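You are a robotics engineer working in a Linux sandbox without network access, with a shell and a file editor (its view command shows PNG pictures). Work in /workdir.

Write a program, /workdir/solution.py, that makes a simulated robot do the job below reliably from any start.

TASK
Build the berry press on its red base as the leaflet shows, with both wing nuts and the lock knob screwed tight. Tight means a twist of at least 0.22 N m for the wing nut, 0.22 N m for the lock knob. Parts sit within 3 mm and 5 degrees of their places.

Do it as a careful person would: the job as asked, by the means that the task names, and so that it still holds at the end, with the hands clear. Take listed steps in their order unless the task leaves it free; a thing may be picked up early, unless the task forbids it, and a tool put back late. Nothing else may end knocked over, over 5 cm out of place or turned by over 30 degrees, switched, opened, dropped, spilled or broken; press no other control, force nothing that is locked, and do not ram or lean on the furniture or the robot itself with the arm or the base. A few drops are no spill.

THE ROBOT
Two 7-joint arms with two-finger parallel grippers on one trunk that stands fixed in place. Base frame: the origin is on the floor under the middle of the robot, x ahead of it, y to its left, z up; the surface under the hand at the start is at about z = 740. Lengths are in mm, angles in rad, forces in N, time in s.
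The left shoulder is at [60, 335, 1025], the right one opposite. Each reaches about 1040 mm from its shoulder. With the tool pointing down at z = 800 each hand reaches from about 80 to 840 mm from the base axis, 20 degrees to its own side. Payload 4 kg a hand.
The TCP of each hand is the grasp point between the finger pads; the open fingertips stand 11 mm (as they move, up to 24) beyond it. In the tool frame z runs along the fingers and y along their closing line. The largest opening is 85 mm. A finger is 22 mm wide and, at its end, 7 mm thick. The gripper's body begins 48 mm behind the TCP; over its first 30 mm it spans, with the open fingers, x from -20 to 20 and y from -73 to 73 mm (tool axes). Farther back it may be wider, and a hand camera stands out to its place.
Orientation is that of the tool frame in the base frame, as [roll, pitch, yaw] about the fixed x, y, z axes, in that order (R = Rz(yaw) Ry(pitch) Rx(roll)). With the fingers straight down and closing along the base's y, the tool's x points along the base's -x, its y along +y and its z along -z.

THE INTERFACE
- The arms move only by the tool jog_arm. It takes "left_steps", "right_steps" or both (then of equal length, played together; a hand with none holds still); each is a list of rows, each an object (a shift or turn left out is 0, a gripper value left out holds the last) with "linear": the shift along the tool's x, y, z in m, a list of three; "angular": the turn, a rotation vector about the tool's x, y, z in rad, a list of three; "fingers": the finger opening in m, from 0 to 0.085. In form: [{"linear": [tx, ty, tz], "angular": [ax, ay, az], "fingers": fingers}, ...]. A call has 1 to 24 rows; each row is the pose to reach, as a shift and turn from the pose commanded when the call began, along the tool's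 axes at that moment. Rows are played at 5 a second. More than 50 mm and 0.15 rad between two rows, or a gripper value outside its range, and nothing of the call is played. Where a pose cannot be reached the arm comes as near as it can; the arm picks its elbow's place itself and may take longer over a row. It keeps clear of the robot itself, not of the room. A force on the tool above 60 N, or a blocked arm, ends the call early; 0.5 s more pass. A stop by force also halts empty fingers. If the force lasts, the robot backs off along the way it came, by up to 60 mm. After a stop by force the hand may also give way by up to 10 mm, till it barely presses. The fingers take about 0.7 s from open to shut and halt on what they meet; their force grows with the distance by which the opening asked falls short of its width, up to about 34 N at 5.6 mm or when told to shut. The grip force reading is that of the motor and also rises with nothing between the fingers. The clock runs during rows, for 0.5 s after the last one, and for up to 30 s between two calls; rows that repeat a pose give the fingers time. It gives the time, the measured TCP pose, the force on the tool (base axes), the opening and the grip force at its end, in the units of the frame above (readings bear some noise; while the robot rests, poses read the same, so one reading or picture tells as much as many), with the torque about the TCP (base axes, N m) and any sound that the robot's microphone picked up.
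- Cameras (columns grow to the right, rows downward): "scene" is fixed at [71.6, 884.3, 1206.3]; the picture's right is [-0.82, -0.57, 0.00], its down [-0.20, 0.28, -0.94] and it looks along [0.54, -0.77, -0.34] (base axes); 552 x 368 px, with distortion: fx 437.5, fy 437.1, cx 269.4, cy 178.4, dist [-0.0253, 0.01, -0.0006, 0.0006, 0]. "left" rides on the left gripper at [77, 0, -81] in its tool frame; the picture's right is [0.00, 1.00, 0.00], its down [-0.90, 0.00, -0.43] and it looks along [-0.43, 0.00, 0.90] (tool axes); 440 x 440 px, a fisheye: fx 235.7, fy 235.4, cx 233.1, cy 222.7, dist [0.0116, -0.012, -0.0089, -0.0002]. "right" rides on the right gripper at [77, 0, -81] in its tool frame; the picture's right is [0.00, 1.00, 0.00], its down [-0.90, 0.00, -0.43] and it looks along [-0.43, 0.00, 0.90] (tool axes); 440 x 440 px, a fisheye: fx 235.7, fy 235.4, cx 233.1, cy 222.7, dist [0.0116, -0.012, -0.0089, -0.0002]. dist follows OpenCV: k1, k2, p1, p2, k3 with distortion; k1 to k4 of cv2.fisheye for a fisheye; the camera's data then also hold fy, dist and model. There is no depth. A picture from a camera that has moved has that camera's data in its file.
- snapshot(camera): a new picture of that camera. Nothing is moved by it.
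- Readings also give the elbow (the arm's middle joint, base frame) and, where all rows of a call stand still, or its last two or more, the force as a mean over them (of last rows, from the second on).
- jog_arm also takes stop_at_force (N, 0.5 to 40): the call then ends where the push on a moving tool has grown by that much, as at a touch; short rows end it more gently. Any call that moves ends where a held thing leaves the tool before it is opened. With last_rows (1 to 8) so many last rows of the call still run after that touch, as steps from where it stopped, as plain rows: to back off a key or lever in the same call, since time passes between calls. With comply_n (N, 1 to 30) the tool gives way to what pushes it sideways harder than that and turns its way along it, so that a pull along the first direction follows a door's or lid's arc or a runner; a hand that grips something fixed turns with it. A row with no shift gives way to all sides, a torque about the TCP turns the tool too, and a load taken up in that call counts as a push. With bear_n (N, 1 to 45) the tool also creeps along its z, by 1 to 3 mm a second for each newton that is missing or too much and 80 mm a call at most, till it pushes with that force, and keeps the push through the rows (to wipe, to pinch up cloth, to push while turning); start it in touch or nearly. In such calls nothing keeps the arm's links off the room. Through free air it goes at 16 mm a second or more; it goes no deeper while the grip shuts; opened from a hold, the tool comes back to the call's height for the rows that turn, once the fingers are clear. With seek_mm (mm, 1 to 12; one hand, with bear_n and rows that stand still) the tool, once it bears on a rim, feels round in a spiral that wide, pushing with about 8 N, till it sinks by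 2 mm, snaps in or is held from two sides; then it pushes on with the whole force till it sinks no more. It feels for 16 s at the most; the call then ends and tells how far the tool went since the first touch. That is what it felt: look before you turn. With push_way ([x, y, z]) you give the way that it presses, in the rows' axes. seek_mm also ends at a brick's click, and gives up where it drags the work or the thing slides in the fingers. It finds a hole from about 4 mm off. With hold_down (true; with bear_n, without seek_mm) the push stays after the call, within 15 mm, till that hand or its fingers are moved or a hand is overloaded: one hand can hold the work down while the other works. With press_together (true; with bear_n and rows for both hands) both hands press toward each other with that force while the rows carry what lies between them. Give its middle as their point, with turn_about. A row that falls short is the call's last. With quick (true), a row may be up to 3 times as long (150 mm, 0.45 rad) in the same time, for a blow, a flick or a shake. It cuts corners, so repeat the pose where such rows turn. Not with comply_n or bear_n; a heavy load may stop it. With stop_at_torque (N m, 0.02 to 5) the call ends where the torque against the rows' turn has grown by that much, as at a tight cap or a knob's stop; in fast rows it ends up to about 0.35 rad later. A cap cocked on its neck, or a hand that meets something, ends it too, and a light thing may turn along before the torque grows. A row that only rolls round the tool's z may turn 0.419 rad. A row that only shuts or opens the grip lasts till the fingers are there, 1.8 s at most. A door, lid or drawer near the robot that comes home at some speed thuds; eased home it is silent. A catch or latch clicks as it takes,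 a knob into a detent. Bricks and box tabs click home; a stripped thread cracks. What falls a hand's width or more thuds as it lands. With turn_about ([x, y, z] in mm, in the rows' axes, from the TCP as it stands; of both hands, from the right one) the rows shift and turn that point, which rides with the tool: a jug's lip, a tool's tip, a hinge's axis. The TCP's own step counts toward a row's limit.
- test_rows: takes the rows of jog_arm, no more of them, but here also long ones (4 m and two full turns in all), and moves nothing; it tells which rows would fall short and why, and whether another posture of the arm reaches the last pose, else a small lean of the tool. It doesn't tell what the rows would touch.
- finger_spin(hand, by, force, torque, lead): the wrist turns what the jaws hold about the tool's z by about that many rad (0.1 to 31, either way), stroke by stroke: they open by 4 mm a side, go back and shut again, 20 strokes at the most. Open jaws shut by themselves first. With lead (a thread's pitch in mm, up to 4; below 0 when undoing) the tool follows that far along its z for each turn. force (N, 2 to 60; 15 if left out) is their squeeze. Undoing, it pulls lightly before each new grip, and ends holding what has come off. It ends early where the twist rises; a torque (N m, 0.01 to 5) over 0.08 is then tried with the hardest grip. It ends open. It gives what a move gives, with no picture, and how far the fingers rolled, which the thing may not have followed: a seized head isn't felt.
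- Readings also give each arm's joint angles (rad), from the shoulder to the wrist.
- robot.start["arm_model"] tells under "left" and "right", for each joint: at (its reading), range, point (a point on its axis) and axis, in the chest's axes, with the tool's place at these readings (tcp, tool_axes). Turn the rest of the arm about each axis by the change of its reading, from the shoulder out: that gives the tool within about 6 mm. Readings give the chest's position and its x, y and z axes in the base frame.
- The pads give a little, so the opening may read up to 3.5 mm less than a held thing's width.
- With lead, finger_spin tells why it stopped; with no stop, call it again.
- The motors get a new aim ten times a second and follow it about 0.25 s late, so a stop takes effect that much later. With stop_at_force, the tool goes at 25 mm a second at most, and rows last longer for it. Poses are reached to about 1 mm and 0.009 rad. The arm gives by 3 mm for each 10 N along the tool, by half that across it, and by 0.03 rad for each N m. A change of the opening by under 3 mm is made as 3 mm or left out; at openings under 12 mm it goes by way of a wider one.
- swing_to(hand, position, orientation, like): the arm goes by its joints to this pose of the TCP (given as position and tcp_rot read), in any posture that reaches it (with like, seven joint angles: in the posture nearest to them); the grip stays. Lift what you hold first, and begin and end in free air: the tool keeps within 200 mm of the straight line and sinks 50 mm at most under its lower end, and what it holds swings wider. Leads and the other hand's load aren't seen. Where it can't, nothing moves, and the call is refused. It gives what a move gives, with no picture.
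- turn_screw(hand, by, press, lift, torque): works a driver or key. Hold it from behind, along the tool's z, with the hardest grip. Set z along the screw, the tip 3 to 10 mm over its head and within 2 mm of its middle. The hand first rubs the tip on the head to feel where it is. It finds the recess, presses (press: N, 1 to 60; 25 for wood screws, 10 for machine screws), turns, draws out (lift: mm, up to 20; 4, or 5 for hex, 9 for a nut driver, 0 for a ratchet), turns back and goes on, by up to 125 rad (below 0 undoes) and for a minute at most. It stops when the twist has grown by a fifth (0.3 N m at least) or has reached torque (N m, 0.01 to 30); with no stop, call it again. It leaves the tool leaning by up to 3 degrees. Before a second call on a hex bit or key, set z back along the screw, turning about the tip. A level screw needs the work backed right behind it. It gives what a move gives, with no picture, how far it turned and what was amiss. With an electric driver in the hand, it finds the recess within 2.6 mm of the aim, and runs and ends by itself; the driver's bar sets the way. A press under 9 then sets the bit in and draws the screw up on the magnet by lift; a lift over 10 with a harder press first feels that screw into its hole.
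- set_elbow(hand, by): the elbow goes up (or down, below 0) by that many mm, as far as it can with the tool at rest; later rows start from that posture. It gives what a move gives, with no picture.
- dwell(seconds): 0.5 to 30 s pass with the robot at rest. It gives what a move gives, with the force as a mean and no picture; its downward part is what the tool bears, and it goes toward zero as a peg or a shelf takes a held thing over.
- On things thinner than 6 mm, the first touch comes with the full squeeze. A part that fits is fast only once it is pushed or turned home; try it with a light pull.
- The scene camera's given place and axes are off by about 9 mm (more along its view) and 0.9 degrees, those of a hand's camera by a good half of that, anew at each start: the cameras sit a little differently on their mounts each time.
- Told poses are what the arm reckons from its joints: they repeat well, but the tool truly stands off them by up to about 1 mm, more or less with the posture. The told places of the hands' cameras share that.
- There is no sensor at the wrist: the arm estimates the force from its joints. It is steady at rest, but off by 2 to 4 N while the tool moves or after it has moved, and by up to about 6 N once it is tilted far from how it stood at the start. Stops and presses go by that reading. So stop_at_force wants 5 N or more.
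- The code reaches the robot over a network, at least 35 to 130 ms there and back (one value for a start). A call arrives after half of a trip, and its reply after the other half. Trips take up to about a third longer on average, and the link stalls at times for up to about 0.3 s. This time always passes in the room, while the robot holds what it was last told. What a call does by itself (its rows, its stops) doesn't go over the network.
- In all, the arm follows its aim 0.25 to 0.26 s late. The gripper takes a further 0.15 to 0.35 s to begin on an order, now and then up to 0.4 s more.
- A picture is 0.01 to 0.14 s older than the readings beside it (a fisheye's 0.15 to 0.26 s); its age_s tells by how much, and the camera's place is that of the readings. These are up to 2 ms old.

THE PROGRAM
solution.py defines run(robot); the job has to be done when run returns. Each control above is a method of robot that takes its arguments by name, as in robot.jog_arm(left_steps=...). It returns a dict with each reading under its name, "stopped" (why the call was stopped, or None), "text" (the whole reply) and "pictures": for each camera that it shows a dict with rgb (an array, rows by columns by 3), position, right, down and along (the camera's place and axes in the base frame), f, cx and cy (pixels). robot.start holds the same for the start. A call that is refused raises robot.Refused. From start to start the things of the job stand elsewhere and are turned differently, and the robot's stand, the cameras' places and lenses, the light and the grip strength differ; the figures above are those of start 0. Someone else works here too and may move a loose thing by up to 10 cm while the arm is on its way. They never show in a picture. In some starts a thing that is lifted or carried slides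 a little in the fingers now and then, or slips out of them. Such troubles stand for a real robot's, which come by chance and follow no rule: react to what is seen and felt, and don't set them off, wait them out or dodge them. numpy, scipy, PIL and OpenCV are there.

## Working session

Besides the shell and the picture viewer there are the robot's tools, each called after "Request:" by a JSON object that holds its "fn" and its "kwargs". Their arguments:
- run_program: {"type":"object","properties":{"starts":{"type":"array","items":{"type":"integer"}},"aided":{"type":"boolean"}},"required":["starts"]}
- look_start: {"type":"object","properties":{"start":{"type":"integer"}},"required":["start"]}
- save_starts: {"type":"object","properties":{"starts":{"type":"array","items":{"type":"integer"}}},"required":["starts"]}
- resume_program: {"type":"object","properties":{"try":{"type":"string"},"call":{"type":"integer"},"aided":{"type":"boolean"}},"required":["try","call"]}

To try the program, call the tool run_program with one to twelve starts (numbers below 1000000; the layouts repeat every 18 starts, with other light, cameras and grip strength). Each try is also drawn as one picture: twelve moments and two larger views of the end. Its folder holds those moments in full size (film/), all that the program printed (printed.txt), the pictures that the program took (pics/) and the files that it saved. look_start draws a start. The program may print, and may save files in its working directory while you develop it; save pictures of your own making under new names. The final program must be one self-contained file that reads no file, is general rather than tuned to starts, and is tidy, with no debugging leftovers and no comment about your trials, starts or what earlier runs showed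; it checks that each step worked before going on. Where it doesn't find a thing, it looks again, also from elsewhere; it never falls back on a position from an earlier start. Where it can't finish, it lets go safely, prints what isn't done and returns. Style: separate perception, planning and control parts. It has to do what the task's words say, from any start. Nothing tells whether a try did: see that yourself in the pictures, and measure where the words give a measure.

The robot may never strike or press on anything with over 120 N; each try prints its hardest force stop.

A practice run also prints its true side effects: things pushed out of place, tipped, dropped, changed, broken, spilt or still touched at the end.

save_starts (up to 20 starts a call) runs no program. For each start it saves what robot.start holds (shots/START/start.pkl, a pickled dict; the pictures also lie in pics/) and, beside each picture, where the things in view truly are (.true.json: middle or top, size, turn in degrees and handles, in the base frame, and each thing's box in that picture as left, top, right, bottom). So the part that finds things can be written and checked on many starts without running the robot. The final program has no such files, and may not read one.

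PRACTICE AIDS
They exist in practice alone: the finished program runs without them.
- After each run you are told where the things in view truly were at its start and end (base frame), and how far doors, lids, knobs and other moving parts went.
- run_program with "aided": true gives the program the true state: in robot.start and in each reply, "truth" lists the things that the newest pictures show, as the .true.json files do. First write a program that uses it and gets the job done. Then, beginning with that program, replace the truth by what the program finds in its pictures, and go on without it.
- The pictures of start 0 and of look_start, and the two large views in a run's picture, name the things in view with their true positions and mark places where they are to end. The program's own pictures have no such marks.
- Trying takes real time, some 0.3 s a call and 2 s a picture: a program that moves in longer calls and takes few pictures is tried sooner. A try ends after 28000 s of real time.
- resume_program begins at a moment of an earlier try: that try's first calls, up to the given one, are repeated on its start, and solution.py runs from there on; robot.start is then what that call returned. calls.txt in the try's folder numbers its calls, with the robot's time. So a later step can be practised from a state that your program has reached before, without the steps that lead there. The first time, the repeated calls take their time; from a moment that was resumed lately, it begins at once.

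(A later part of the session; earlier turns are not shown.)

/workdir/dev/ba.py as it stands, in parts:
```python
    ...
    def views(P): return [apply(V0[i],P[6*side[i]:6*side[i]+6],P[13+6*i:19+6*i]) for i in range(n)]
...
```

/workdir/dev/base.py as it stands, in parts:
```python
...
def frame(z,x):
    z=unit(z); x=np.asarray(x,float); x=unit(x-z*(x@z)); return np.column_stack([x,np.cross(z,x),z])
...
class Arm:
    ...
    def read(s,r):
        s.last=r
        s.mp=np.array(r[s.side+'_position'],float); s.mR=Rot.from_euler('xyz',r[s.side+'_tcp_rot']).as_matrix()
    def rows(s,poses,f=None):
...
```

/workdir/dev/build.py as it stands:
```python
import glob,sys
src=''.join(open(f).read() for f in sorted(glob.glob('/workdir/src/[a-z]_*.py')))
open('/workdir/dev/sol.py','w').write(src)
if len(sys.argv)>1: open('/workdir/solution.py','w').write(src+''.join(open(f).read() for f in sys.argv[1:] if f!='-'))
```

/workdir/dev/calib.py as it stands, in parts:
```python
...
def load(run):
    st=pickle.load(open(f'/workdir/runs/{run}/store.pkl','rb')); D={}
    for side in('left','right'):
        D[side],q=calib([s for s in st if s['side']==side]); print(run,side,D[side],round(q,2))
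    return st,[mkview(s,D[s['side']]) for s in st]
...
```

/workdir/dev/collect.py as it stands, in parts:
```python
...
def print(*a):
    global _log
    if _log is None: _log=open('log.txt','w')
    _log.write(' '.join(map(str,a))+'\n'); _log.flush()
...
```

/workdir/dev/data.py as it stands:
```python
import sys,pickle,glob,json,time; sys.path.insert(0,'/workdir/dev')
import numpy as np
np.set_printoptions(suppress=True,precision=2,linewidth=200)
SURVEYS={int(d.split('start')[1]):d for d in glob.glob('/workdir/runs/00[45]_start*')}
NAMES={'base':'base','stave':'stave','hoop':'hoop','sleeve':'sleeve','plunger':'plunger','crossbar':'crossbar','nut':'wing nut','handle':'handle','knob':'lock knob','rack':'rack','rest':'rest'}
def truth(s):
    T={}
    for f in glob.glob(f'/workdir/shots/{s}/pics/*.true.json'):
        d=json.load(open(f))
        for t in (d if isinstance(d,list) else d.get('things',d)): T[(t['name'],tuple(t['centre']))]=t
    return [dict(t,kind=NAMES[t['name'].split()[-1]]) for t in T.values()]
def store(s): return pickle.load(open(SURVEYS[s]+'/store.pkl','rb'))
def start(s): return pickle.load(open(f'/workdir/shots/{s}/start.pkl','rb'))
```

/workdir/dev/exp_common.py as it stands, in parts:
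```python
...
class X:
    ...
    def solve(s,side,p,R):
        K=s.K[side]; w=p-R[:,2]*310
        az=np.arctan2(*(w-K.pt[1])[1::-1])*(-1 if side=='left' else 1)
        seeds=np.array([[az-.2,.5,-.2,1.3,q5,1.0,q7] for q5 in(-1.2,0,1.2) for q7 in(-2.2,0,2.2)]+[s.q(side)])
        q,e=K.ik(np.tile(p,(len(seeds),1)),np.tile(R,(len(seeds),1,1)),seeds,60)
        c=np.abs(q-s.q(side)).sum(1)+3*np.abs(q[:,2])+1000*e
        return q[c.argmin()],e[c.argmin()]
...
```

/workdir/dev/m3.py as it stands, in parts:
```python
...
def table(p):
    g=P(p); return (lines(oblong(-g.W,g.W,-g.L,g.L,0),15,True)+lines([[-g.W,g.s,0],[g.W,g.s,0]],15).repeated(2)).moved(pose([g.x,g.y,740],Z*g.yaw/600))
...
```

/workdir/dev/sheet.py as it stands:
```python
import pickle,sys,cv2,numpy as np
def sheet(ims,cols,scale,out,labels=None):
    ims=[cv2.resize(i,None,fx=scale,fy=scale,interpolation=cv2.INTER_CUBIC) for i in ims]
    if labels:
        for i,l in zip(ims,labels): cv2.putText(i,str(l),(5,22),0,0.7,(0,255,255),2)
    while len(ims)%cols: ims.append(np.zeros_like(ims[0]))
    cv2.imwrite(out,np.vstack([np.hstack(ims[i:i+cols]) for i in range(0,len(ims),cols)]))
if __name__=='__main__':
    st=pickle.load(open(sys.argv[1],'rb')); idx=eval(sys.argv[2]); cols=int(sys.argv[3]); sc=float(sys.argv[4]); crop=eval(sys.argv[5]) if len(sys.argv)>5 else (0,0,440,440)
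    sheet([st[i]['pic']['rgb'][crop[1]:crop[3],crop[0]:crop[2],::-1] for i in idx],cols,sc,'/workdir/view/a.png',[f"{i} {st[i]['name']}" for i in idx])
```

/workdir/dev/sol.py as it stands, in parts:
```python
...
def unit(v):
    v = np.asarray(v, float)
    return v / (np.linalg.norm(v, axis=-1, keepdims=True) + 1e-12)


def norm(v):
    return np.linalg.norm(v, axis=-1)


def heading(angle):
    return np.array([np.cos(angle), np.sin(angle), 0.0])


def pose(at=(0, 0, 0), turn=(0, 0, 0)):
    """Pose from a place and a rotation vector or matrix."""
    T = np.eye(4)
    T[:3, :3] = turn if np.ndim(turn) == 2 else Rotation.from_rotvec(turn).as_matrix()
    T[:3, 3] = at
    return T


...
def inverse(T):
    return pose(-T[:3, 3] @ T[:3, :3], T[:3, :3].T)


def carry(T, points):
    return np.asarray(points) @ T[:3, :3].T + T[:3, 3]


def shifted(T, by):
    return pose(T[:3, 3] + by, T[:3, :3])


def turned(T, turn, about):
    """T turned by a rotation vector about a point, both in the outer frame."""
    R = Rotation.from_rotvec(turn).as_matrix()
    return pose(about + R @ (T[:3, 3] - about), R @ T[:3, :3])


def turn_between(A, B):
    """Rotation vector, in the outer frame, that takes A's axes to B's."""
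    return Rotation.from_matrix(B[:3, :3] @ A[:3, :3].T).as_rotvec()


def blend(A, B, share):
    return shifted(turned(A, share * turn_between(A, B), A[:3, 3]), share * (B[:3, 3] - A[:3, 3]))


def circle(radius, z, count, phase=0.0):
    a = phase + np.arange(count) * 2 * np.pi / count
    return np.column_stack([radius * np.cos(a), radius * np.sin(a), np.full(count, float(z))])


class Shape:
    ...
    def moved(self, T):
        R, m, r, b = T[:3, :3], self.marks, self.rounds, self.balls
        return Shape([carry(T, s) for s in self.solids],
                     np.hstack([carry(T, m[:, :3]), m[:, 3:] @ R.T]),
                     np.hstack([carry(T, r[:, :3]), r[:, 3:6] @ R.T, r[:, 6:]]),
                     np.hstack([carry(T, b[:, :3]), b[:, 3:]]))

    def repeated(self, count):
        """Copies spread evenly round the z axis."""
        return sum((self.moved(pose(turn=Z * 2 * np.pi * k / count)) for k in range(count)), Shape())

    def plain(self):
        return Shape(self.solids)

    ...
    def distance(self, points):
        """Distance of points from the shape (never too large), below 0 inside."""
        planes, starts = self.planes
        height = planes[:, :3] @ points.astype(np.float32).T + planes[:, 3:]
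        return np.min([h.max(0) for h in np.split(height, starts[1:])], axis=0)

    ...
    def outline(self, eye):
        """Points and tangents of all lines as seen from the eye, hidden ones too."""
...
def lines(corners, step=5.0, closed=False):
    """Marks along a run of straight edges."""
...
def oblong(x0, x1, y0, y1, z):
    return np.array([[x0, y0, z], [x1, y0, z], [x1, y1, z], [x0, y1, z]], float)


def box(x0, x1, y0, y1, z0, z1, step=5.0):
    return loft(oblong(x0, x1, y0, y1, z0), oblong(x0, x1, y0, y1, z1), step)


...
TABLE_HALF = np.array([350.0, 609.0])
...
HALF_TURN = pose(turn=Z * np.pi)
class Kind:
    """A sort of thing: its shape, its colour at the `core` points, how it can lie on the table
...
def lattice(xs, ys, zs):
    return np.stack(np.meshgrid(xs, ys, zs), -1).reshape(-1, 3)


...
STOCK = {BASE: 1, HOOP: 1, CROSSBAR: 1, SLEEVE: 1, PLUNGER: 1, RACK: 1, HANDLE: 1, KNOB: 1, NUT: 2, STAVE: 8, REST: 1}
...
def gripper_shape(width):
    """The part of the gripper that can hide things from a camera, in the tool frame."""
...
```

```bash
cd /workdir; cat > src/c_perception.py <<'E'


# ======================================================================================
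# Perception: cameras, edge fits of the models, and the search for things on the table
# ======================================================================================

CAMERA = pose([77, 0, -81], np.array([[0, -0.90266, -0.43035], [1, 0, 0], [0, -0.43035, 0.90266]]))
TABLE_COLOUR = np.array([180.0, 150.0, 110.0])
TO_CHANNELS = np.array([[1, 1, 1], [3, -3, 0], [0, 3, -3]], np.float32).T / 3
# Outline of the open gripper as its own camera sees it: ends of straight pieces, tool frame.
GRIPPER_OUTLINE = np.reshape([
    8.98, -48.67, 9.74, 8.61, -44.75, 9.78, 3.08, -43.3, 12.18, -9.84, -43.47, 12.43,
    -13.01, -43.48, 6.42, -12.99, -43.43, -23.51, 9.33, -44.89, 3.1, 9.29, -44.91, -0.3,
    5.07, -57.07, -3.06, 5.46, -56.9, -22.69, 5.55, -66.94, -32.54, 5.6, -62.05, -30.77,
    10.42, -74.77, -42.83, 10.76, -72.39, -58.59, 10.6, -71.14, -34.5, 10.65, -69.44, -34.16,
    15.65, -39.83, -55.76, 15.79, -31.72, -65.22, -13.4, -62.26, -44.49, -13.51, -59.91, -63.26,
    6.24, -22.41, -53.11, 6.42, -20.51, -51.61, 6.26, -19.08, -50.66, 6.1, -16.32, -49.43,
    8.55, -13.67, -48.18, 8.63, -7.7, -48.24, 8.64, -4.81, -49.1, 8.74, -0.34, -50.33], (-1, 2, 3))
OUTLINE_BIAS = pose([0.85, 0, 0], Y * -0.0015)


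def told_pose(picture):
    u, _, vt = np.linalg.svd(np.column_stack([picture['right'], picture['down'], picture['along']]))
    return pose(picture['position'], u @ vt)


def ramp(value, zero, one):
    return np.clip((value - zero) / (one - zero), 0, 1)


def tint_of(name, channels):
    """How well (0..1) colours, given as brightness, red - green and green - blue, suit a tint."""
    light = channels[..., 0]
    red, yellow = channels[..., 1] / (light + 12), channels[..., 2] / (light + 12)
    if name == 'red':
        return ramp(red - 1.5 * yellow, 0.0, 0.3)
    if name == 'oak':
        return ramp(red, 0.22, 0.28) * ramp(yellow, 0.18, 0.26) * ramp(yellow - red, 0.32, 0.2)
    if name == 'brass':
        return ramp(yellow, 0.42, 0.6)
    if name == 'black':
        return ramp(light, 115, 80) * ramp(np.maximum(red, yellow), 0.2, 0.1)
    return ramp(light, 60, 90) * ramp(np.maximum(red, yellow), 0.21, 0.13)


class View:
    """A picture with its camera's pose and the grippers that may stand in the way."""

    def __init__(self, picture, camera, grippers=()):
        self.camera, self.eye, self.grippers = camera, camera[:3, 3], grippers
        self.focal = np.array([picture['f'], picture['fy']])
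        self.centre = np.array([picture['cx'], picture['cy']])
        self.dist, self.fisheye = np.array(picture['dist'], float), picture['model'] == 'fisheye'
        self.rgb = picture['rgb']
        self.gain = np.ones(3)

    @property
    def channels(self):
        return cv2.transform(self.rgb.astype(np.float32), (TO_CHANNELS.T * self.gain).astype(np.float32))

    def project(self, points):
        p = (points - self.eye) @ self.camera[:3, :3]
        k = self.dist
        if self.fisheye:
            off = np.hypot(p[..., 0], p[..., 1]) + 1e-9
            angle = np.arctan2(off, p[..., 2])
            a2 = np.minimum(angle, 1.2) ** 2
            scale = angle * (1 + a2 * (k[0] + a2 * (k[1] + a2 * (k[2] + a2 * k[3])))) / off
        else:
            depth = np.maximum(p[..., 2], 1e-3)
            r2 = np.minimum((p[..., 0] ** 2 + p[..., 1] ** 2) / depth ** 2, 2)
            scale = (1 + r2 * (k[0] + r2 * k[1])) / depth
        return p[..., :2] * scale[..., None] * self.focal + self.centre

    def in_frame(self, pixels):
        u, v = pixels[..., 0], pixels[..., 1]
        inside = (u > 3) & (v > 3) & (u < self.rgb.shape[1] - 4) & (v < self.rgb.shape[0] - 4)
        return inside & (np.hypot(u - self.centre[0], v - self.centre[1]) < 236) if self.fisheye else inside

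    def sees(self, points, others=()):
        """Which points are in the picture and hidden by no gripper and none of the other things."""
        seen = self.in_frame(self.project(points))
        for width, T in self.grippers:
            if seen.any():
                back = inverse(T)
                seen[seen] = ~gripper_shape(width).hides(carry(back, points[seen]), carry(back, self.eye), -0.7)
        for other in others:
            seen[seen] = ~other.hides(points[seen], self.eye)
        return seen

    @staticmethod
    def sample(image, pixels, how=cv2.INTER_LINEAR):
        flat = pixels.astype(np.float32).reshape(len(pixels), -1, 2)
        return cv2.remap(image, flat, None, how).reshape(pixels.shape[:-1] + image.shape[2:])

    def colours(self, pixels, how=cv2.INTER_LINEAR):
        return (self.sample(self.rgb, pixels, how) * self.gain).astype(np.float32) @ TO_CHANNELS

    def balance(self, table):
        """Scale the colours so that the bare table top looks the same in every picture."""
        top = carry(table, lattice(np.arange(-330, 331, 15), np.arange(-540, 541, 15), [0]))
        top = top[norm(top - self.eye) < 600]
        top = top[self.sees(top)]
        if len(top) > 30:
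            rgb = self.sample(self.rgb, self.project(top)).astype(float) + 1
            warm = rgb[(rgb[:, 0] > 1.15 * rgb[:, 2]) & (rgb[:, 1] > 0.7 * rgb[:, 0])]
            if len(warm) > 20:
                self.gain = TABLE_COLOUR / np.median(warm[warm[:, 1] >= np.percentile(warm[:, 1], 30)], axis=0)

    def edges_near(self, points, tangents, reach):
        """Edges across the given lines: the lines' normals, and offsets (px) and weights of edges."""
        pixels = self.project(points)
        along = unit(self.project(points + 0.05 * tangents) - pixels)
        normal = along[:, ::-1] * [1, -1]
        steps = np.arange(-reach - 1.5, reach + 1.51, 0.5)
        spots = pixels[:, None, None] + normal[:, None, None] * steps[:, None, None] \
            + along[:, None, None] * np.array([-1.2, 0, 1.2])[:, None]
        profile = self.colours(spots, cv2.INTER_CUBIC).mean(2)
        slope = norm(profile[:, 3:] - profile[:, :-3]) / np.sqrt((profile[:, 3:, 0] + profile[:, :-3, 0] + 30) / 110)
        before, here, after = slope[:, :-2], slope[:, 1:-1], slope[:, 2:]
        peak = (here >= before) & (here > after)
        offset = steps[2:-3] + 0.25 + 0.25 * peak * (before - after) / np.minimum(before - 2 * here + after, -1e-6)
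        return normal, offset, peak * here ** 2 / (here ** 2 + 64)

    def slopes(self, points, normal):
        """How far (px) each point moves along its normal for each mm that it is shifted."""
        pixels = self.project(points)
        return np.column_stack([((self.project(points + 0.01 * axis) - pixels) * normal).sum(1) for axis in (X, Y, Z)]) * 100


def settle_on_edges(jacobian, offsets, weights, width, prior, pull):
    """The step that lays lines on the edges near them, and the certainty of that step."""
    step = np.zeros(len(prior))
    for _ in range(6):
        near = weights * np.exp(-0.5 * ((offsets - (jacobian @ step)[:, None]) / width) ** 2)
        found = near.sum(1)
        target = (near * offsets).sum(1) / (found + 1e-9)
        weighted = jacobian.T * (found / (found + 0.15) / width ** 2)
        certainty = weighted @ jacobian + prior
        step = np.linalg.solve(certainty, weighted @ target + prior @ pull)
    return step, certainty


def calibrate_mount(pictures):
    """The camera's pose on its hand, from the outline of the open gripper in its pictures."""
    grey = np.sort([p['rgb'].mean(2, dtype=np.float32) for p in pictures], axis=0)[len(pictures) // 2:].mean(0)
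    picture = dict(pictures[0], rgb=np.dstack([grey] * 3))
    pieces = np.vstack([GRIPPER_OUTLINE, GRIPPER_OUTLINE * [1, -1, 1]])
    run = pieces[:, 1] - pieces[:, 0]
    points = np.vstack([pieces[:, 0] + share * run for share in (0.1, 0.5, 0.9)])
    tangents = np.tile(unit(run), (3, 1))

    def view(error):
        return View(picture, CAMERA @ pose(error[:3], error[3:] / 300))

    error, random = np.zeros(6), np.random.RandomState(0)
    normal = view(error).edges_near(points, tangents, 1)[0]
    slope = np.dstack([cv2.Sobel(cv2.GaussianBlur(grey, (0, 0), 1.3), cv2.CV_32F, *d) for d in ((1, 0), (0, 1))])
    for spread in (1, 0.4, 0.15):
        tries = error + random.randn(1200, 6) * [5, 5, 5, 3, 3, 3] * spread
        found = View.sample(slope, np.array([view(e).project(points) for e in tries]))
        error = tries[np.sqrt(abs((found * normal).sum(2))).sum(1).argmax()]
    for width in (2, 1.5, 1, 0.7, 0.6):
        pixels = view(error).project(points)
        normal, offsets, weights = view(error).edges_near(points, tangents, np.ceil(3 * width))
        weights[(pixels[:, 1] > 434) | (norm(pixels - view(error).centre) > 244)] = 0
        jacobian = np.column_stack([((view(error + 1e-3 * e).project(points) - pixels) * normal).sum(1) * 1e3
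                                    for e in np.eye(6)])
        error = error + settle_on_edges(jacobian, offsets, weights, width, np.eye(6) / 25, -error)[0]
    return view(error).camera @ OUTLINE_BIAS


def camera_pose(picture, tool, mount):
    """The camera's pose; both told orientations are rounded, so their mean is used."""
    return pose(tool[:3, 3], blend(tool, told_pose(picture) @ inverse(CAMERA), 0.5)[:3, :3]) @ mount


class Thing:
    """A thing of some kind at a pose, with the evidence for it."""

    def __init__(self, kind, T):
        self.kind, self.pose = kind, T
        self.support = self.colour = self.shown = 0.0
        self.views = []

    @property
    def middle(self):
        return carry(self.pose, self.kind.middle)

    @property
    def score(self):
        return self.support * (0.3 + 0.7 * self.colour)

    def hides(self, points, eye):
        hidden = np.zeros(len(points), bool)
        ray = points - eye
        share = np.clip(ray @ (self.middle - eye) / (ray ** 2).sum(1), 0, 1)
        near = norm(eye + share[:, None] * ray - self.middle) < self.kind.radius
        if near.any():
            back = inverse(self.pose)
            hidden[near] = self.kind.shape.hides(carry(back, points[near]), carry(back, eye))
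        return hidden

    def gap(self, points, within=30.0):
        """Distance of points from the thing, where it is under `within`."""
        local = carry(inverse(self.pose), points)
        near = ((local > self.kind.low - within) & (local < self.kind.high + within)).all(1)
        gaps = np.full(len(points), within)
        if near.any():
            gaps[near] = np.minimum(self.kind.shape.distance(local[near]), within)
        return gaps

    def lines_in(self, view, others):
        """The thing's lines that the view shows, in the thing's frame."""
        eye = carry(inverse(self.pose), view.eye)
        points, tangents = self.kind.shape.outline(eye)
        keep = (norm(np.cross(tangents, unit(points - eye))) > 0.25) & ~self.kind.shape.hides(points, eye)
        whole = keep.sum()
        keep[keep] = view.sees(carry(self.pose, points[keep]), others)
        return points[keep], tangents[keep], keep.sum() / max(whole, 1)

    def fit(self, views, spread, others=(), widths=(2.5, 1.5, 1, 0.7), axes=np.eye(3)):
        """Lay the model on the edges in the views. `spread`: how far the pose may be off,
        in mm along and rad about the axes."""
        first, middle = self.pose, self.middle
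        both = np.kron(np.eye(2), axes)
        prior = both @ np.diag(1 / np.square(spread)) @ both.T
        for turn, width in enumerate(widths):
            if turn in (0, len(widths) - 2):
                shown = [(view, *self.lines_in(view, others)[:2]) for view in views]
            rows = []
            for view, points, tangents in shown:
                if len(points) > 2:
                    points = carry(self.pose, points)
                    normal, *edges = view.edges_near(points, tangents @ self.pose[:3, :3].T, np.ceil(3 * width))
                    slopes = view.slopes(points, normal)
                    rows.append((np.hstack([slopes, np.cross(points - self.middle, slopes)]), *edges))
            if not rows:
                break
            pull = np.r_[middle - self.middle, turn_between(self.pose, first)]
            step, certainty = settle_on_edges(*(np.vstack(part) for part in zip(*rows)), width, prior, pull)
            self.pose = shifted(turned(self.pose, step[3:], self.middle), step[:3])
            self.doubt = np.sqrt(np.diag(np.linalg.inv(certainty)))
        return self.judge(views, others)

    def judge(self, views, others=()):
        """Measure how much of the model lies on edges, and how well the colour suits."""
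        support, colour, self.shown = [], [], 0.0
        for view in views:
            points, tangents, share = self.lines_in(view, others)
            if len(points) < 3:
                continue
            self.shown += share
            _, offsets, weights = view.edges_near(carry(self.pose, points), tangents @ self.pose[:3, :3].T, 2)
            support.append((weights * np.exp(-0.5 * (offsets / 0.8) ** 2)).max(1))
            core = carry(self.pose, self.kind.core)
            core = core[view.sees(core, others)]
            if len(core):
                colour.append(tint_of(self.kind.tint, view.colours(view.project(core))))
        self.support = np.concatenate(support).mean() if support else 0.0
        self.colour = np.concatenate(colour).mean() if colour else float(self.kind.tint is None)
        return self
E
cat >> dev/data.py <<'E'
def survey(s):
    import sol,os
    st=store(s); f=f'/workdir/dev/cache_mount{s}.pkl'
    if os.path.exists(f): M=pickle.load(open(f,'rb'))
    else:
        M={k:sol.calibrate_mount([x['pic'] for x in st if x['side']==k]) for k in('left','right')}; pickle.dump(M,open(f,'wb'))
    x,y,yaw=pickle.load(open(SURVEYS[s]+'/table.pkl','rb')); table=sol.pose([x,y,740],sol.Z*yaw); V=[]
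    for x in st:
        T=sol.pose(x['p'],x['R']); v=sol.View(x['pic'],sol.camera_pose(x['pic'],T,M[x['side']]),[(85,T)]); v.balance(table); v.name=x['name']; v.side=x['side']; V.append(v)
    return table,V
E
python3 dev/build.py; cat > dev/t1.py <<'E'
from data import *
from sol import *
import collections
S=collections.defaultdict(list)
for s in sorted(SURVEYS):
    t0=time.time(); table,V=survey(s); row=collections.defaultdict(list)
    for t in truth(s):
        c=np.array(t['centre']); k=t['kind']
        if k=='stave' and abs(c[2]-746)<1: P=c+np.vstack([circle(8,6,4)])
        elif k=='hoop': P=c+circle(63,12,12)
        elif k=='plunger': P=c+circle(6,64,4)
        elif k=='sleeve': P=c+circle(44.7,63,12)
        elif k=='wing nut': P=c+circle(1,0,4)-heading(np.radians(t['yaw']-90))*0
        elif k=='handle': P=c+np.array([[1],[-1]])*heading(np.radians(t['yaw']))*58
        elif k=='crossbar' and t['tilt']==0: P=c+np.array([[1],[-1]])*heading(np.radians(t['yaw']))*70-Z*19
        else: continue
        for v in V:
            ok=v.sees(P)&(norm(P-v.eye)<480)
            if ok.any(): row[k].append(v.colours(v.project(P[ok])))
    top=carry(table,lattice(np.arange(-330,331,20),np.arange(-540,541,20),[0]))
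    for v in V:
        P=top[v.sees(top)&(norm(top-v.eye)<480)]
        if len(P): row['table'].append(v.colours(v.project(P)))
    out=''
    for k in('table','stave','hoop','plunger','handle','crossbar'):
        if not row[k]: out+=' '*30; continue
        c=np.vstack(row[k]); f=np.c_[c[:,0],c[:,1:]/(c[:,:1]+12)*100]; p=np.percentile(f,[15,85],axis=0)
        out+=f"{k[:3]} "+' '.join(f'{a:.0f}..{b:.0f}' for a,b in p.T)+' | '
    print(s,out,np.round(V[4].gain,2),np.round(V[-2].gain,2))
E
cd dev; time python3 t1.py
```

```text
0 tab 84..169 14..30 9..29 | sta 100..134 29..37 28..37 | hoo 186..226 2..5 6..9 | plu 101..213 -1..13 5..13 | han 55..65 -0..3 -1..3 | cro 90..110 73..87 4..7 |  [1.01 0.96 0.91] [1.15 1.09 1.03]
1 tab 91..166 13..30 8..28 | sta 106..132 31..37 28..37 | hoo 188..227 -1..3 -5..2 | plu 105..204 -1..12 -0..10 | han 50..73 -1..3 -4..0 |                                [1.05 1.03 1.12] [1.09 1.07 1.12]
2 tab 76..161 13..31 9..30 | sta 106..135 28..41 27..40 | hoo 148..197 1..7 1..4 | plu 83..193 3..13 -1..9 | han 46..97 4..10 1..4 |                                [0.99 0.99 0.99] [0.89 0.83 0.81]
3 tab 82..181 10..30 8..29 | sta 101..147 25..39 26..38 | hoo 159..230 -2..3 1..5 | plu 114..224 -4..0 1..5 | han 43..63 -2..1 -2..3 | cro 104..123 84..97 4..7 |  [1.03 1.05 1.05] [1.12 1.1  1.08]
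5 tab 94..161 13..34 8..30 | sta 106..135 26..40 31..40 | hoo 173..205 3..9 1..8 | plu 146..178 4..8 3..6 | han 59..81 3..7 1..5 | cro 102..122 60..87 6..7 |  [0.86 0.84 0.85] [0.81 0.78 0.75]
6 tab 81..173 11..31 9..29 | sta 92..137 24..43 21..37 | hoo 130..212 3..7 -2..4 | plu 102..174 -0..9 3..10 | han 56..72 1..6 -0..4 |                                [1.02 0.98 1.  ] [1.05 0.99 0.98]
7 tab 89..180 11..30 10..29 | sta 117..152 24..37 27..39 | hoo 173..225 1..5 2..5 | plu 154..260 -2..2 -2..6 | han 55..77 -1..12 -1..19 | cro 101..121 71..89 4..7 |  [1.07 1.08 1.08] [1.01 1.04 1.04]
8 tab 86..164 14..29 9..29 | sta 95..135 29..39 30..38 | hoo 186..218 1..3 1..4 | plu 87..173 -1..13 2..10 | han 51..71 0..4 -2..2 | cro 83..100 78..95 4..7 |  [0.91 0.91 0.92] [1.01 1.01 1.03]
9 tab 71..157 14..31 10..29 | sta 105..143 23..38 21..37 | hoo 152..230 -2..1 -2..2 | plu 155..186 -3..2 -2..5 | han 40..86 -0..3 -2..3 | cro 69..94 70..95 3..7 |  [0.96 0.98 0.99] [0.99 1.04 1.09]
10 tab 62..158 13..32 11..30 | sta 106..148 22..42 24..42 | hoo 123..226 1..4 1..4 | plu 87..193 -0..8 -2..4 | han 38..71 4..7 1..5 |                                [1.03 1.03 1.04] [1.01 1.   0.99]
11 tab 90..165 13..30 10..30 | sta 111..148 22..35 31..37 | hoo 174..205 3..7 5..8 | plu 160..180 3..6 4..6 | han 51..79 3..6 2..5 | cro 95..108 78..93 6..7 |  [0.87 0.83 0.8 ] [0.85 0.83 0.79]
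12 tab 89..168 13..27 10..29 | sta 90..134 28..80 6..36 | hoo 187..217 1..2 2..5 | plu 111..235 -1..4 2..5 | han 46..72 -2..2 -1..2 | cro 91..100 80..89 4..6 |  [1.16 1.03 0.96] [1.21 1.18 1.12]
14 tab 87..166 13..29 9..29 | sta 98..138 29..36 29..39 | hoo 185..219 0..5 5..9 | plu 101..232 -2..6 3..6 | han 54..74 -2..-0 -5..-0 |                                [1.   0.93 0.85] [2.07 2.03 1.93]
15 tab 86..162 14..29 9..29 | sta 64..143 29..55 7..36 | hoo 188..223 2..5 2..5 | plu 143..189 2..4 3..5 | han 54..66 1..6 1..4 |                                [0.93 0.9  0.89] [0.9  0.87 0.83]
16 tab 75..162 13..32 8..29 | sta 91..142 22..44 23..39 | hoo 182..231 2..3 -3..-1 | plu 83..158 -2..10 -2..9 | han 58..108 2..5 -1..2 |                                [1.05 1.03 1.06] [0.99 0.96 0.98]
17 tab 89..169 12..28 9..29 | sta 95..136 28..39 29..37 | hoo 181..236 -1..3 3..7 | plu 97..172 -3..6 1..7 | han 45..71 -2..2 -2..4 | cro 90..113 73..90 4..6 |  [1.1  1.09 1.04] [1.18 1.21 1.18]
real	0m8.125s
user	0m11.029s
sys	0m0.336s
```

```bash
cd /workdir/dev; cat > t2.py <<'E'
from data import *
from sol import *
from sheet import sheet
ims=[]
for s,i in((6,3),(9,3),(11,3),(1,3)):
    table,V=survey(s); v=V[i]; c=cv2.GaussianBlur(v.channels,(0,0),.8)
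    r=c[...,1]/(c[...,0]+12); y=c[...,2]/(c[...,0]+12)
    g=lambda a,l,h:np.dstack([(ramp(a,l,h)*255).astype(np.uint8)]*3)
    ims+=[x[:330] for x in(np.clip(v.rgb*v.gain,0,255).astype(np.uint8)[...,::-1],g(r,.15,.42),g(y,.15,.45),g(r+y,.4,.75))]
sheet(ims,4,1,'../view/a.png')
E
python3 t2.py
```

```text
(no output)
```

View /workdir/view/a.png

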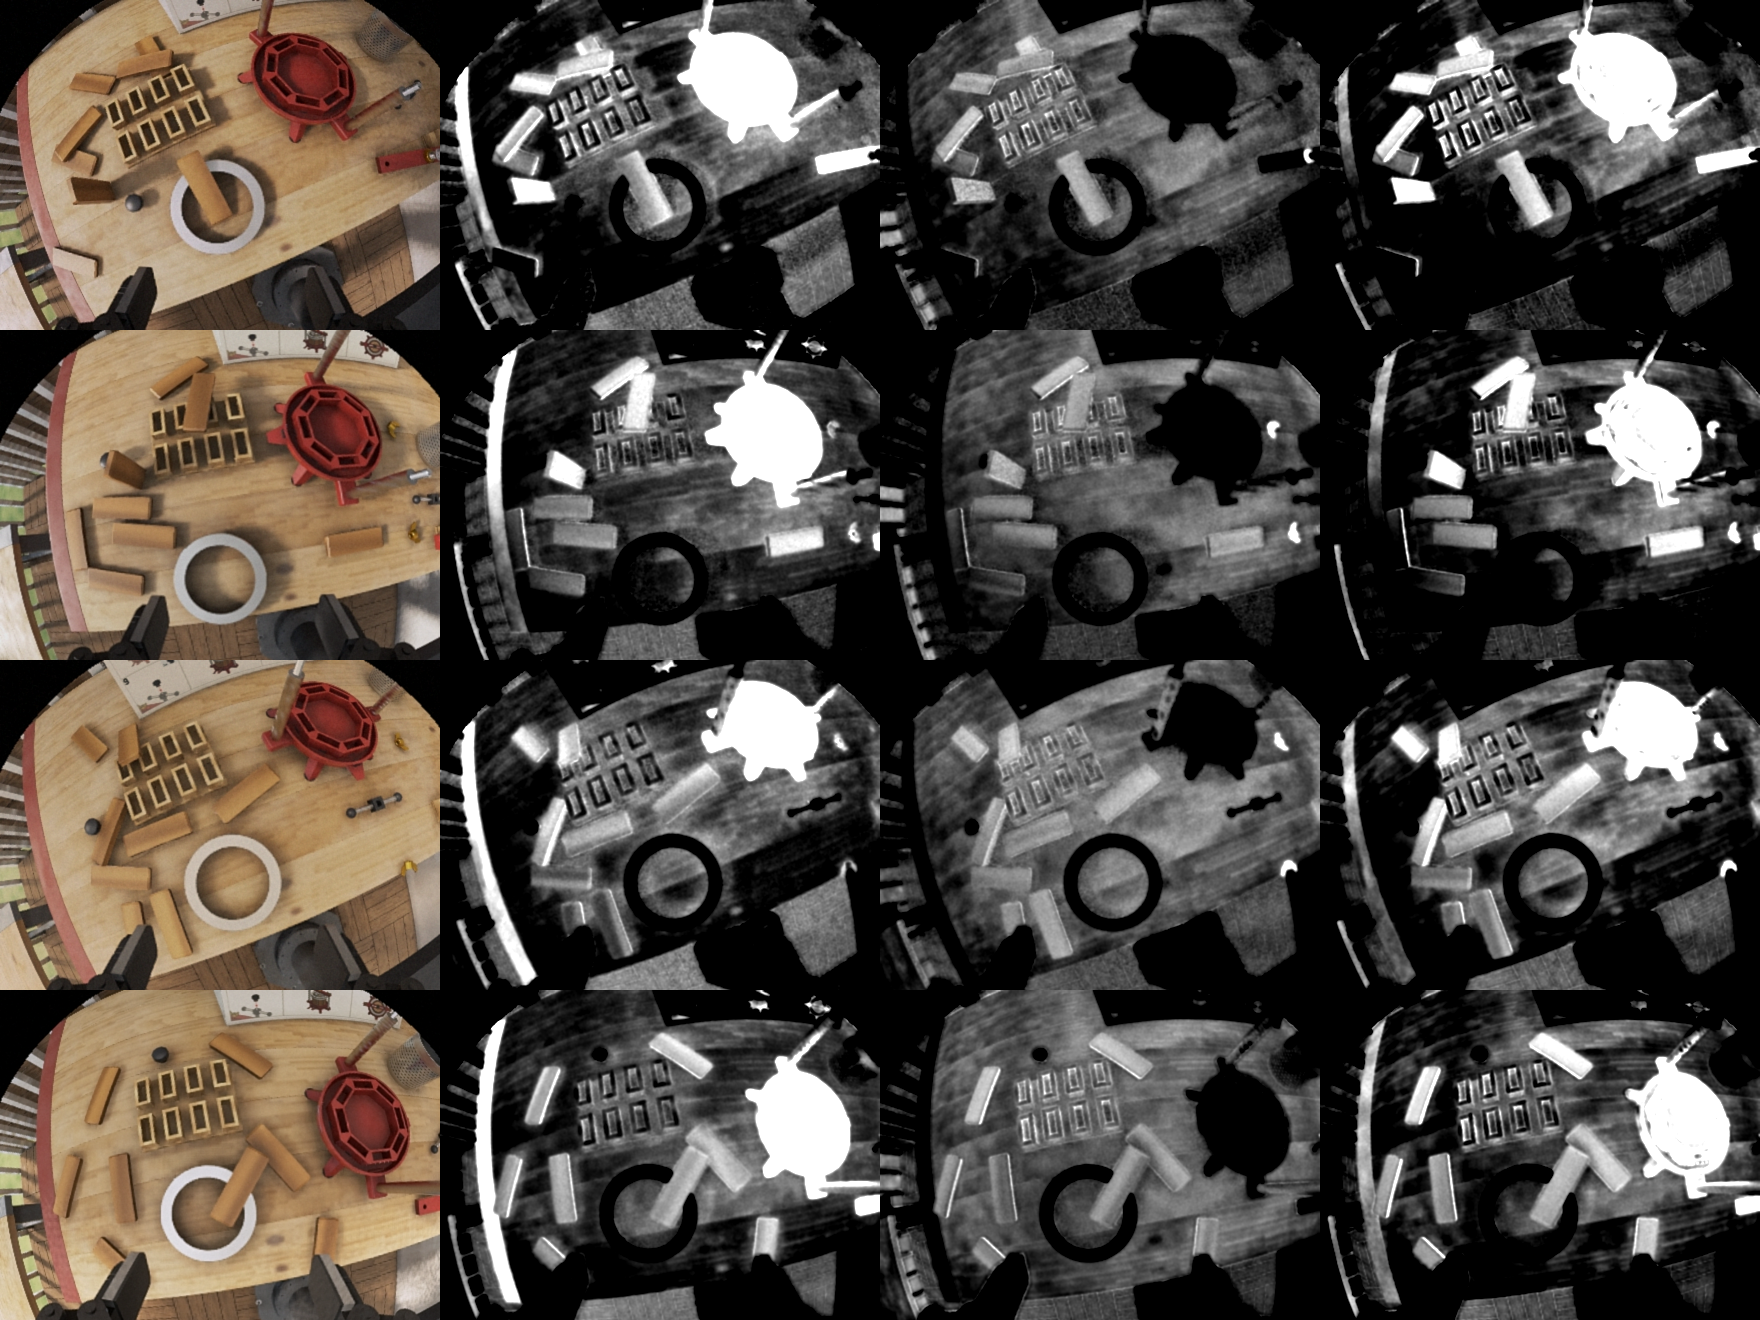

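```bash
cd /workdir; cat >> src/c_perception.py <<'E'


class Evidence:
    """Edges and colours from several views, laid together on level planes over a window."""

    def __init__(self, views, window, half, cell, known=()):
        self.window, self.cell = window, cell
        self.reach = np.round(np.array(half) / cell).astype(int)
        self.border = int(130 / cell)
        self.flats = [flat for flat in (self.flatten(view, known) for view in views) if flat]
        self.layers = {}

    def flatten(self, view, known):
        """The view as cast on the table top: its colours, edge directions and their weight."""
        eye = carry(inverse(self.window), view.eye) / self.cell
        edge = self.reach + self.border
        low = np.maximum(np.minimum(-edge, -1.5 * edge - 0.5 * eye[:2]), eye[:2] - 2 * eye[2])
        high = np.minimum(np.maximum(edge, 1.5 * edge - 0.5 * eye[:2]), eye[:2] + 2 * eye[2])
        if (high - low).min() < 10:
            return None
        x, y = np.meshgrid(np.arange(low[0], high[0]), np.arange(low[1], high[1]))
        points = carry(self.window, np.dstack([x, y, 0 * x]) * self.cell)
        pixels = view.project(points)
        colours = view.sample(cv2.GaussianBlur(view.channels, (0, 0), max(0.4 * view.focal[0] / eye[2], 0.4)), pixels)
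        coarse = points[::4, ::4]
        seen = view.sees(coarse.reshape(-1, 3)).reshape(coarse.shape[:2])
        seen = ndimage.binary_erosion(seen).repeat(4, 0).repeat(4, 1)[:len(x), :len(x.T)]
        weight = (seen * (eye[2] * self.cell / norm(points - view.eye)) ** 3).astype(np.float32)
        dx, dy = (cv2.Sobel(colours, cv2.CV_32F, *d, scale=1 / 8) for d in ((1, 0), (0, 1)))
        xx, yy, xy = (dx * dx).sum(2), (dy * dy).sum(2), (dx * dy).sum(2)
        strength = weight / (xx + yy + 0.15 * (colours[..., 0] + 15))
        for thing in known:
            spots, tangents, _ = thing.lines_in(view, ())
            ends = carry(inverse(self.window) @ thing.pose, spots[:, None] + tangents[:, None] * [[-4], [4]]) / self.cell
            ends = eye[:2] + (ends[..., :2] - eye[:2]) * eye[2] / (eye[2] - ends[..., 2:]) - low
            cv2.polylines(strength, np.round(ends).astype(np.int32), False, 0, 2)
        return eye, low, colours, np.dstack([(xx - yy) * strength, 2 * xy * strength, weight])

    def gather(self, height, images):
        """Weighted mean of the views' images (weight last) at a height over the table."""
        size = 2 * (self.reach + self.border) + 1
        total = 0
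        for (eye, low, _, _), image in zip(self.flats, images):
            scale = eye[2] / max(eye[2] - height / self.cell, 1)
            origin = eye[:2] - (size // 2 + eye[:2]) * scale - low
            total = total + cv2.warpAffine(image, np.c_[np.eye(2) * scale, origin], tuple(size),
                                           flags=cv2.INTER_LINEAR | cv2.WARP_INVERSE_MAP)
        return [total[..., k] / (total[..., -1] + 0.1) for k in range(total.shape[2] - 1)]

    def edges(self, height):
        if height not in self.layers:
            self.layers[height] = self.gather(height, [flat[3] for flat in self.flats])
        return self.layers[height]

    def tints(self, name):
        images = []
        for _, _, colours, field in self.flats:
            suits = tint_of(name, colours)
            if name == 'oak':
                depth = (colours[..., 1] + colours[..., 2]) / (colours[..., 0] + 12)
                around = cv2.blur(np.dstack([depth * suits, suits]) * field[..., 2:], (int(90 / self.cell),) * 2)
                suits = suits * ramp(depth - around[..., 0] / (around[..., 1] + 1e-6), -0.01, 0.06)
            images.append(np.dstack([suits * field[..., 2], field[..., 2]]))
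        return images

    def part(self, layer, offset):
        x, y = np.round(offset[:2] / self.cell).astype(int) + self.border
        return layer[y:y + 2 * self.reach[1] + 1, x:x + 2 * self.reach[0] + 1]

    def search(self, kind, rests, count):
        """The best guesses for a thing of this kind that lies in one of the given ways."""
        if not self.flats:
            return []
        tints = self.tints(kind.tint) if kind.tint else None
        tint_at = functools.lru_cache(None)(lambda height: self.gather(height, tints)[0])
        guesses = []
        for rest in rests:
            points, angles = top_lines(kind, rest)
            core = carry(rest, kind.core)
            best = np.full(tuple(2 * self.reach[::-1] + 1), -1, np.float32)
            best_yaw = np.zeros_like(best)
            for yaw in yaws_of(kind, rest, 1.6 * self.cell):
                spin, score = pose(turn=Z * yaw), np.zeros_like(best)
                for point, angle in zip(carry(spin, points), angles + 2 * yaw):
                    for layer, share in zip(self.edges(3 * round(point[2] / 3)), (np.cos(angle), np.sin(angle))):
                        cv2.scaleAdd(self.part(layer, point), share / len(points), score, score)
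                for point in carry(spin, core):
                    cv2.scaleAdd(self.part(tint_at(6 * round(point[2] / 6)), point), 0.5 / len(core), score, score)
                best_yaw[score > best] = yaw
                np.maximum(best, score, best)
            rows, columns = np.nonzero(best == cv2.dilate(best, np.ones((int(16 / self.cell) | 1,) * 2)))
            for k in np.argsort(-best[rows, columns])[:count]:
                at = (np.array([columns[k], rows[k]]) - self.reach) * self.cell
                T = self.window @ pose([*at, 0], Z * best_yaw[rows[k], columns[k]]) @ rest
                guesses.append((best[rows[k], columns[k]], T))
        return sorted(guesses, key=lambda guess: -guess[0])


def top_lines(kind, rest, most=56):
    """Level lines of a lying thing that show from above: points and doubled angles of their normals."""
    shape = kind.shape.moved(rest)
    points, tangents = shape.outline(np.array([1.0, 2.0, 3000.0]))
    shown = np.mean([~shape.hides(points, eye) for eye in circle(150, 400, 6, 0.3)], axis=0)
    keep = np.nonzero((shown > 0.7) & (abs(tangents[:, 2]) < 0.6))[0]
    keep = np.random.RandomState(0).permutation(keep)[:most]
    return points[keep], 2 * np.arctan2(tangents[keep, 1], tangents[keep, 0]) + np.pi


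def yaws_of(kind, rest, step):
    """The turns on the table that look different, `step` mm apart at the thing's far end."""
    if kind.round and abs(rest[2, 2]) > 0.99:
        return [0.0]
    twice = any(np.allclose(HALF_TURN @ rest, rest @ twin, atol=0.1) for twin in kind.twins)
    span = np.pi if twice else 2 * np.pi
    far = min(norm(carry(rest, kind.corners)[:, :2]).max(), 90)
    return np.linspace(0, span, int(span * far / step) + 1, endpoint=False)
E
python3 - <<'E'
import re
p='/workdir/src/c_perception.py'; s=open(p).read()
s=s.replace("return ramp(red, 0.22, 0.28) * ramp(yellow, 0.18, 0.26) * ramp(yellow - red, 0.32, 0.2)","return ramp(red, 0.08, 0.16) * ramp(yellow - 0.4 * red, 0, 0.05) * ramp(yellow - red, 0.3, 0.2)")
open(p,'w').write(s)
E
python3 dev/build.py; cat > dev/t3.py <<'E'
from data import *
from sol import *
cv2.setNumThreads(1)
for s in map(int,sys.argv[1:]):
    table,V=survey(s); t0=time.time(); E=Evidence(V,table,TABLE_HALF,3.0); print(s,'evidence',round(time.time()-t0,1)); tr=truth(s)
    for k,n in STOCK.items():
        t0=time.time(); g=E.search(k,k.rests,n+3); t1=time.time(); out=''
        for sc,T in g[:n+3]:
            th=Thing(k,T); vs=sorted(V,key=lambda v:norm(v.eye-th.middle)); vs=[v for v in vs if v.sees(th.middle[None])[0]][:5]
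            th.fit(vs,[5,5,.5,.01,.01,.1]); d=[norm(th.middle[:2]-t['centre'][:2]) for t in tr if t['kind']==k.name]
            out+=f" [{sc:.2f} s{th.support:.2f} c{th.colour:.2f} d{min(d) if d else -1:.0f}]"
        print(f'  {k.name} {t1-t0:.1f} {time.time()-t1:.1f}',out)
E
cd dev; time python3 t3.py 0 6
```

```text
0 evidence 0.8
  base 0.5 0.6  [1.09 s0.64 c0.85 d11] [0.34 s0.19 c0.00 d265] [0.32 s0.18 c0.00 d278] [0.31 s0.13 c0.44 d471]
  hoop 0.1 0.3  [1.40 s0.85 c1.00 d0] [0.60 s0.22 c0.90 d478] [0.58 s0.21 c0.95 d497] [0.57 s0.20 c0.92 d499]
  crossbar 0.9 0.3  [1.11 s0.68 c0.98 d1] [0.82 s0.41 c0.89 d18] [0.79 s0.42 c0.78 d19] [0.73 s0.18 c0.86 d186]
  sleeve 0.5 0.2  [1.09 s0.63 c0.93 d1] [0.98 s0.22 c0.96 d316] [0.94 s0.26 c0.93 d289] [0.92 s0.24 c0.83 d122]
  plunger 0.6 0.2  [1.09 s0.60 c0.98 d1] [0.80 s0.28 c0.96 d665] [0.80 s0.31 c1.00 d324] [0.78 s0.30 c0.68 d337]
  rack 0.2 0.3  [0.66 s0.85 c1.00 d-1] [0.52 s0.64 c1.00 d-1] [0.50 s0.64 c1.00 d-1] [0.40 s0.52 c1.00 d-1]
  handle 0.4 0.2  [1.05 s0.69 c0.99 d1] [1.04 s0.57 c0.98 d1] [0.51 s0.30 c0.42 d63] [0.48 s0.28 c0.57 d534]
  lock knob 0.2 0.1  [1.18 s0.70 c0.94 d-1] [0.94 s0.48 c0.86 d-1] [0.88 s0.47 c0.92 d-1] [0.80 s0.44 c0.88 d-1]
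  wing nut 0.3 0.2  [0.86 s0.66 c0.97 d0] [0.85 s0.63 c0.98 d1] [0.67 s0.37 c0.53 d5] [0.64 s0.42 c0.91 d4] [0.53 s0.30 c0.49 d17]
  stave 0.5 0.4  [1.21 s0.74 c1.00 d0] [1.14 s0.76 c1.00 d1] [1.14 s0.65 c1.00 d1] [1.11 s0.69 c1.00 d1] [1.08 s0.69 c1.00 d1] [1.08 s0.66 c1.00 d1] [1.08 s0.81 c1.00 d1] [1.04 s0.71 c0.97 d0] [1.00 s0.35 c1.00 d5] [0.90 s0.46 c1.00 d12] [0.84 s0.36 c1.00 d10]
  rest 0.2 0.2  [0.65 s0.63 c1.00 d-1] [0.47 s0.52 c1.00 d-1] [0.42 s0.44 c1.00 d-1] [0.41 s0.45 c1.00 d-1]
6 evidence 0.9
  base 0.5 0.7  [1.12 s0.75 c0.95 d13] [0.75 s0.33 c0.64 d19] [0.38 s0.20 c0.61 d69] [0.37 s0.23 c0.01 d263]
  hoop 0.1 0.3  [1.22 s0.72 c0.92 d0] [0.73 s0.30 c0.32 d19] [0.72 s0.28 c0.32 d18] [0.59 s0.20 c0.90 d570]
  crossbar 0.8 0.3  [0.86 s0.55 c0.93 d2] [0.71 s0.16 c0.90 d406] [0.71 s0.14 c0.88 d402] [0.71 s0.17 c0.90 d419]
  sleeve 0.4 0.2  [1.18 s0.51 c0.94 d0] [0.96 s0.20 c0.84 d158] [0.91 s0.19 c0.92 d177] [0.89 s0.27 c0.93 d252]
  plunger 0.5 0.2  [1.08 s0.54 c1.00 d0] [0.84 s0.32 c0.90 d598] [0.81 s0.26 c0.94 d171] [0.81 s0.27 c0.90 d613]
  rack 0.2 0.3  [0.66 s0.83 c1.00 d-1] [0.55 s0.65 c1.00 d-1] [0.47 s0.63 c1.00 d-1] [0.43 s0.52 c1.00 d-1]
  handle 0.4 0.2  [1.00 s0.56 c0.93 d0] [0.98 s0.70 c0.96 d0] [0.50 s0.20 c0.66 d501] [0.50 s0.21 c0.63 d473]
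  lock knob 0.2 0.1  [0.98 s0.65 c0.82 d-1] [0.78 s0.43 c0.74 d-1] [0.76 s0.48 c0.87 d-1] [0.72 s0.36 c0.80 d-1]
  wing nut 0.3 0.2  [0.89 s0.68 c1.00 d1] [0.86 s0.66 c0.99 d1] [0.71 s0.35 c0.72 d9] [0.67 s0.35 c0.87 d3] [0.60 s0.31 c0.50 d14]
  stave 0.5 0.3  [1.02 s0.74 c1.00 d1] [1.02 s0.63 c1.00 d4] [1.01 s0.74 c0.83 d0] [0.94 s0.71 c1.00 d1] [0.92 s0.48 c1.00 d12] [0.91 s0.55 c1.00 d4] [0.87 s0.31 c1.00 d372] [0.83 s0.38 c1.00 d402] [0.82 s0.37 c0.86 d19] [0.81 s0.32 c0.95 d225] [0.80 s0.34 c0.85 d211]
  rest 0.2 0.2  [0.49 s0.51 c1.00 d-1] [0.46 s0.53 c1.00 d-1] [0.45 s0.51 c1.00 d-1] [0.45 s0.35 c1.00 d-1]
real	0m16.541s
user	0m18.081s
sys	0m0.459s
```

```bash
cd /workdir/dev; cat > t4.py <<'E'
from data import *
from sol import *
from sheet import sheet
top=lines(oblong(-350,350,-609,609,0),15,True)+lines([[-350,560,0],[350,560,0]],15).repeated(2)+box(-350,350,-609,609,-30,0).plain()
TB=Kind('table',top); ims=[]
for s in sorted(SURVEYS):
    table,V=survey(s); th=Thing(TB,table); th.fit(V,[20,20,.01,1e-4,1e-4,.05],widths=(8,6,4,3,2,1)); T=th.pose
    tr=truth(s); b=[t for t in tr if t['kind']=='base'][0]
    print(s,T[:3,3],round(np.degrees(np.arctan2(T[1,0],T[0,0])),1),round(th.support,2),(T[:3,3]-table[:3,3]).round(), 'base',carry(inverse(T),b['centre']).round())
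    a=np.array([120,0,19.]); u=unit([165,0,246]); g=a+np.arange(350,-60,-2)[:,None,None]*u+np.arange(400,-400,-2)[None,:,None]*Y; P=carry(T,g)
    v=max(V,key=lambda v:v.sees(P[::10,::10].reshape(-1,3)).mean()); im=v.sample(v.rgb,v.project(P))[...,::-1].copy(); im[::3,95]=im[::3,305]=im[175,::3]=im[27,::3]=(0,255,0); ims.append(im)
sheet(ims,4,1,'../view/a.png',sorted(SURVEYS))
E
time python3 t4.py
```

```text
0 [744.57  20.5  739.99] -0.0 0.7 [13. -7. -0.] base [-126.   -9.  109.]
1 [743.96  19.57 740.  ] -0.0 0.73 [ 4.  8. -0.] base [-116.  -19.  109.]
2 [744.62  20.48 740.  ] 0.0 0.71 [13.  0.  0.] base [-131.   -0.  109.]
3 [743.96 -29.51 740.  ] -0.0 0.72 [12.  6. -0.] base [-131.   -1.  109.]
5 [744.28  19.46 740.  ] 0.0 0.73 [28.  7. -0.] base [-170.  -35.  109.]
6 [744.58 -79.83 740.  ] 0.1 0.73 [29.  4.  0.] base [-81.  16. 109.]
7 [745.13  69.74 740.  ] -0.0 0.73 [5. 2. 0.] base [-131.    0.  109.]
8 [794.55  69.65 740.  ] 0.1 0.7 [ 7. 10.  0.] base [-132.    1.  109.]
9 [744.13  19.17 740.  ] 0.0 0.72 [20. -9.  0.] base [-69.  69. 109.]
10 [ 576.76 -617.73  740.  ] -44.9 0.71 [13.  2.  0.] base [-178.  -31.  109.]
11 [744.66 -80.33 740.  ] -0.0 0.71 [21. -4.  0.] base [-70. -10. 109.]
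12 [745.13 119.32 740.  ] -0.0 0.75 [ 5. -5.  0.] base [-40.  24. 109.]
14 [744.84 -81.01 740.01] 0.0 0.66 [  5. -13.   0.] base [-118.   -9.  109.]
15 [744.48  19.71 740.  ] 0.0 0.69 [-12.  24.   0.] base [-130.    0.  109.]
16 [619.14 576.67 740.  ] 45.0 0.74 [ 7. 13.  0.] base [-176.   18.  109.]
17 [745.74 -31.27 740.01] 0.1 0.69 [14.  5.  0.] base [-218.   22.  109.]
real	0m7.313s
user	0m9.779s
sys	0m0.215s
```

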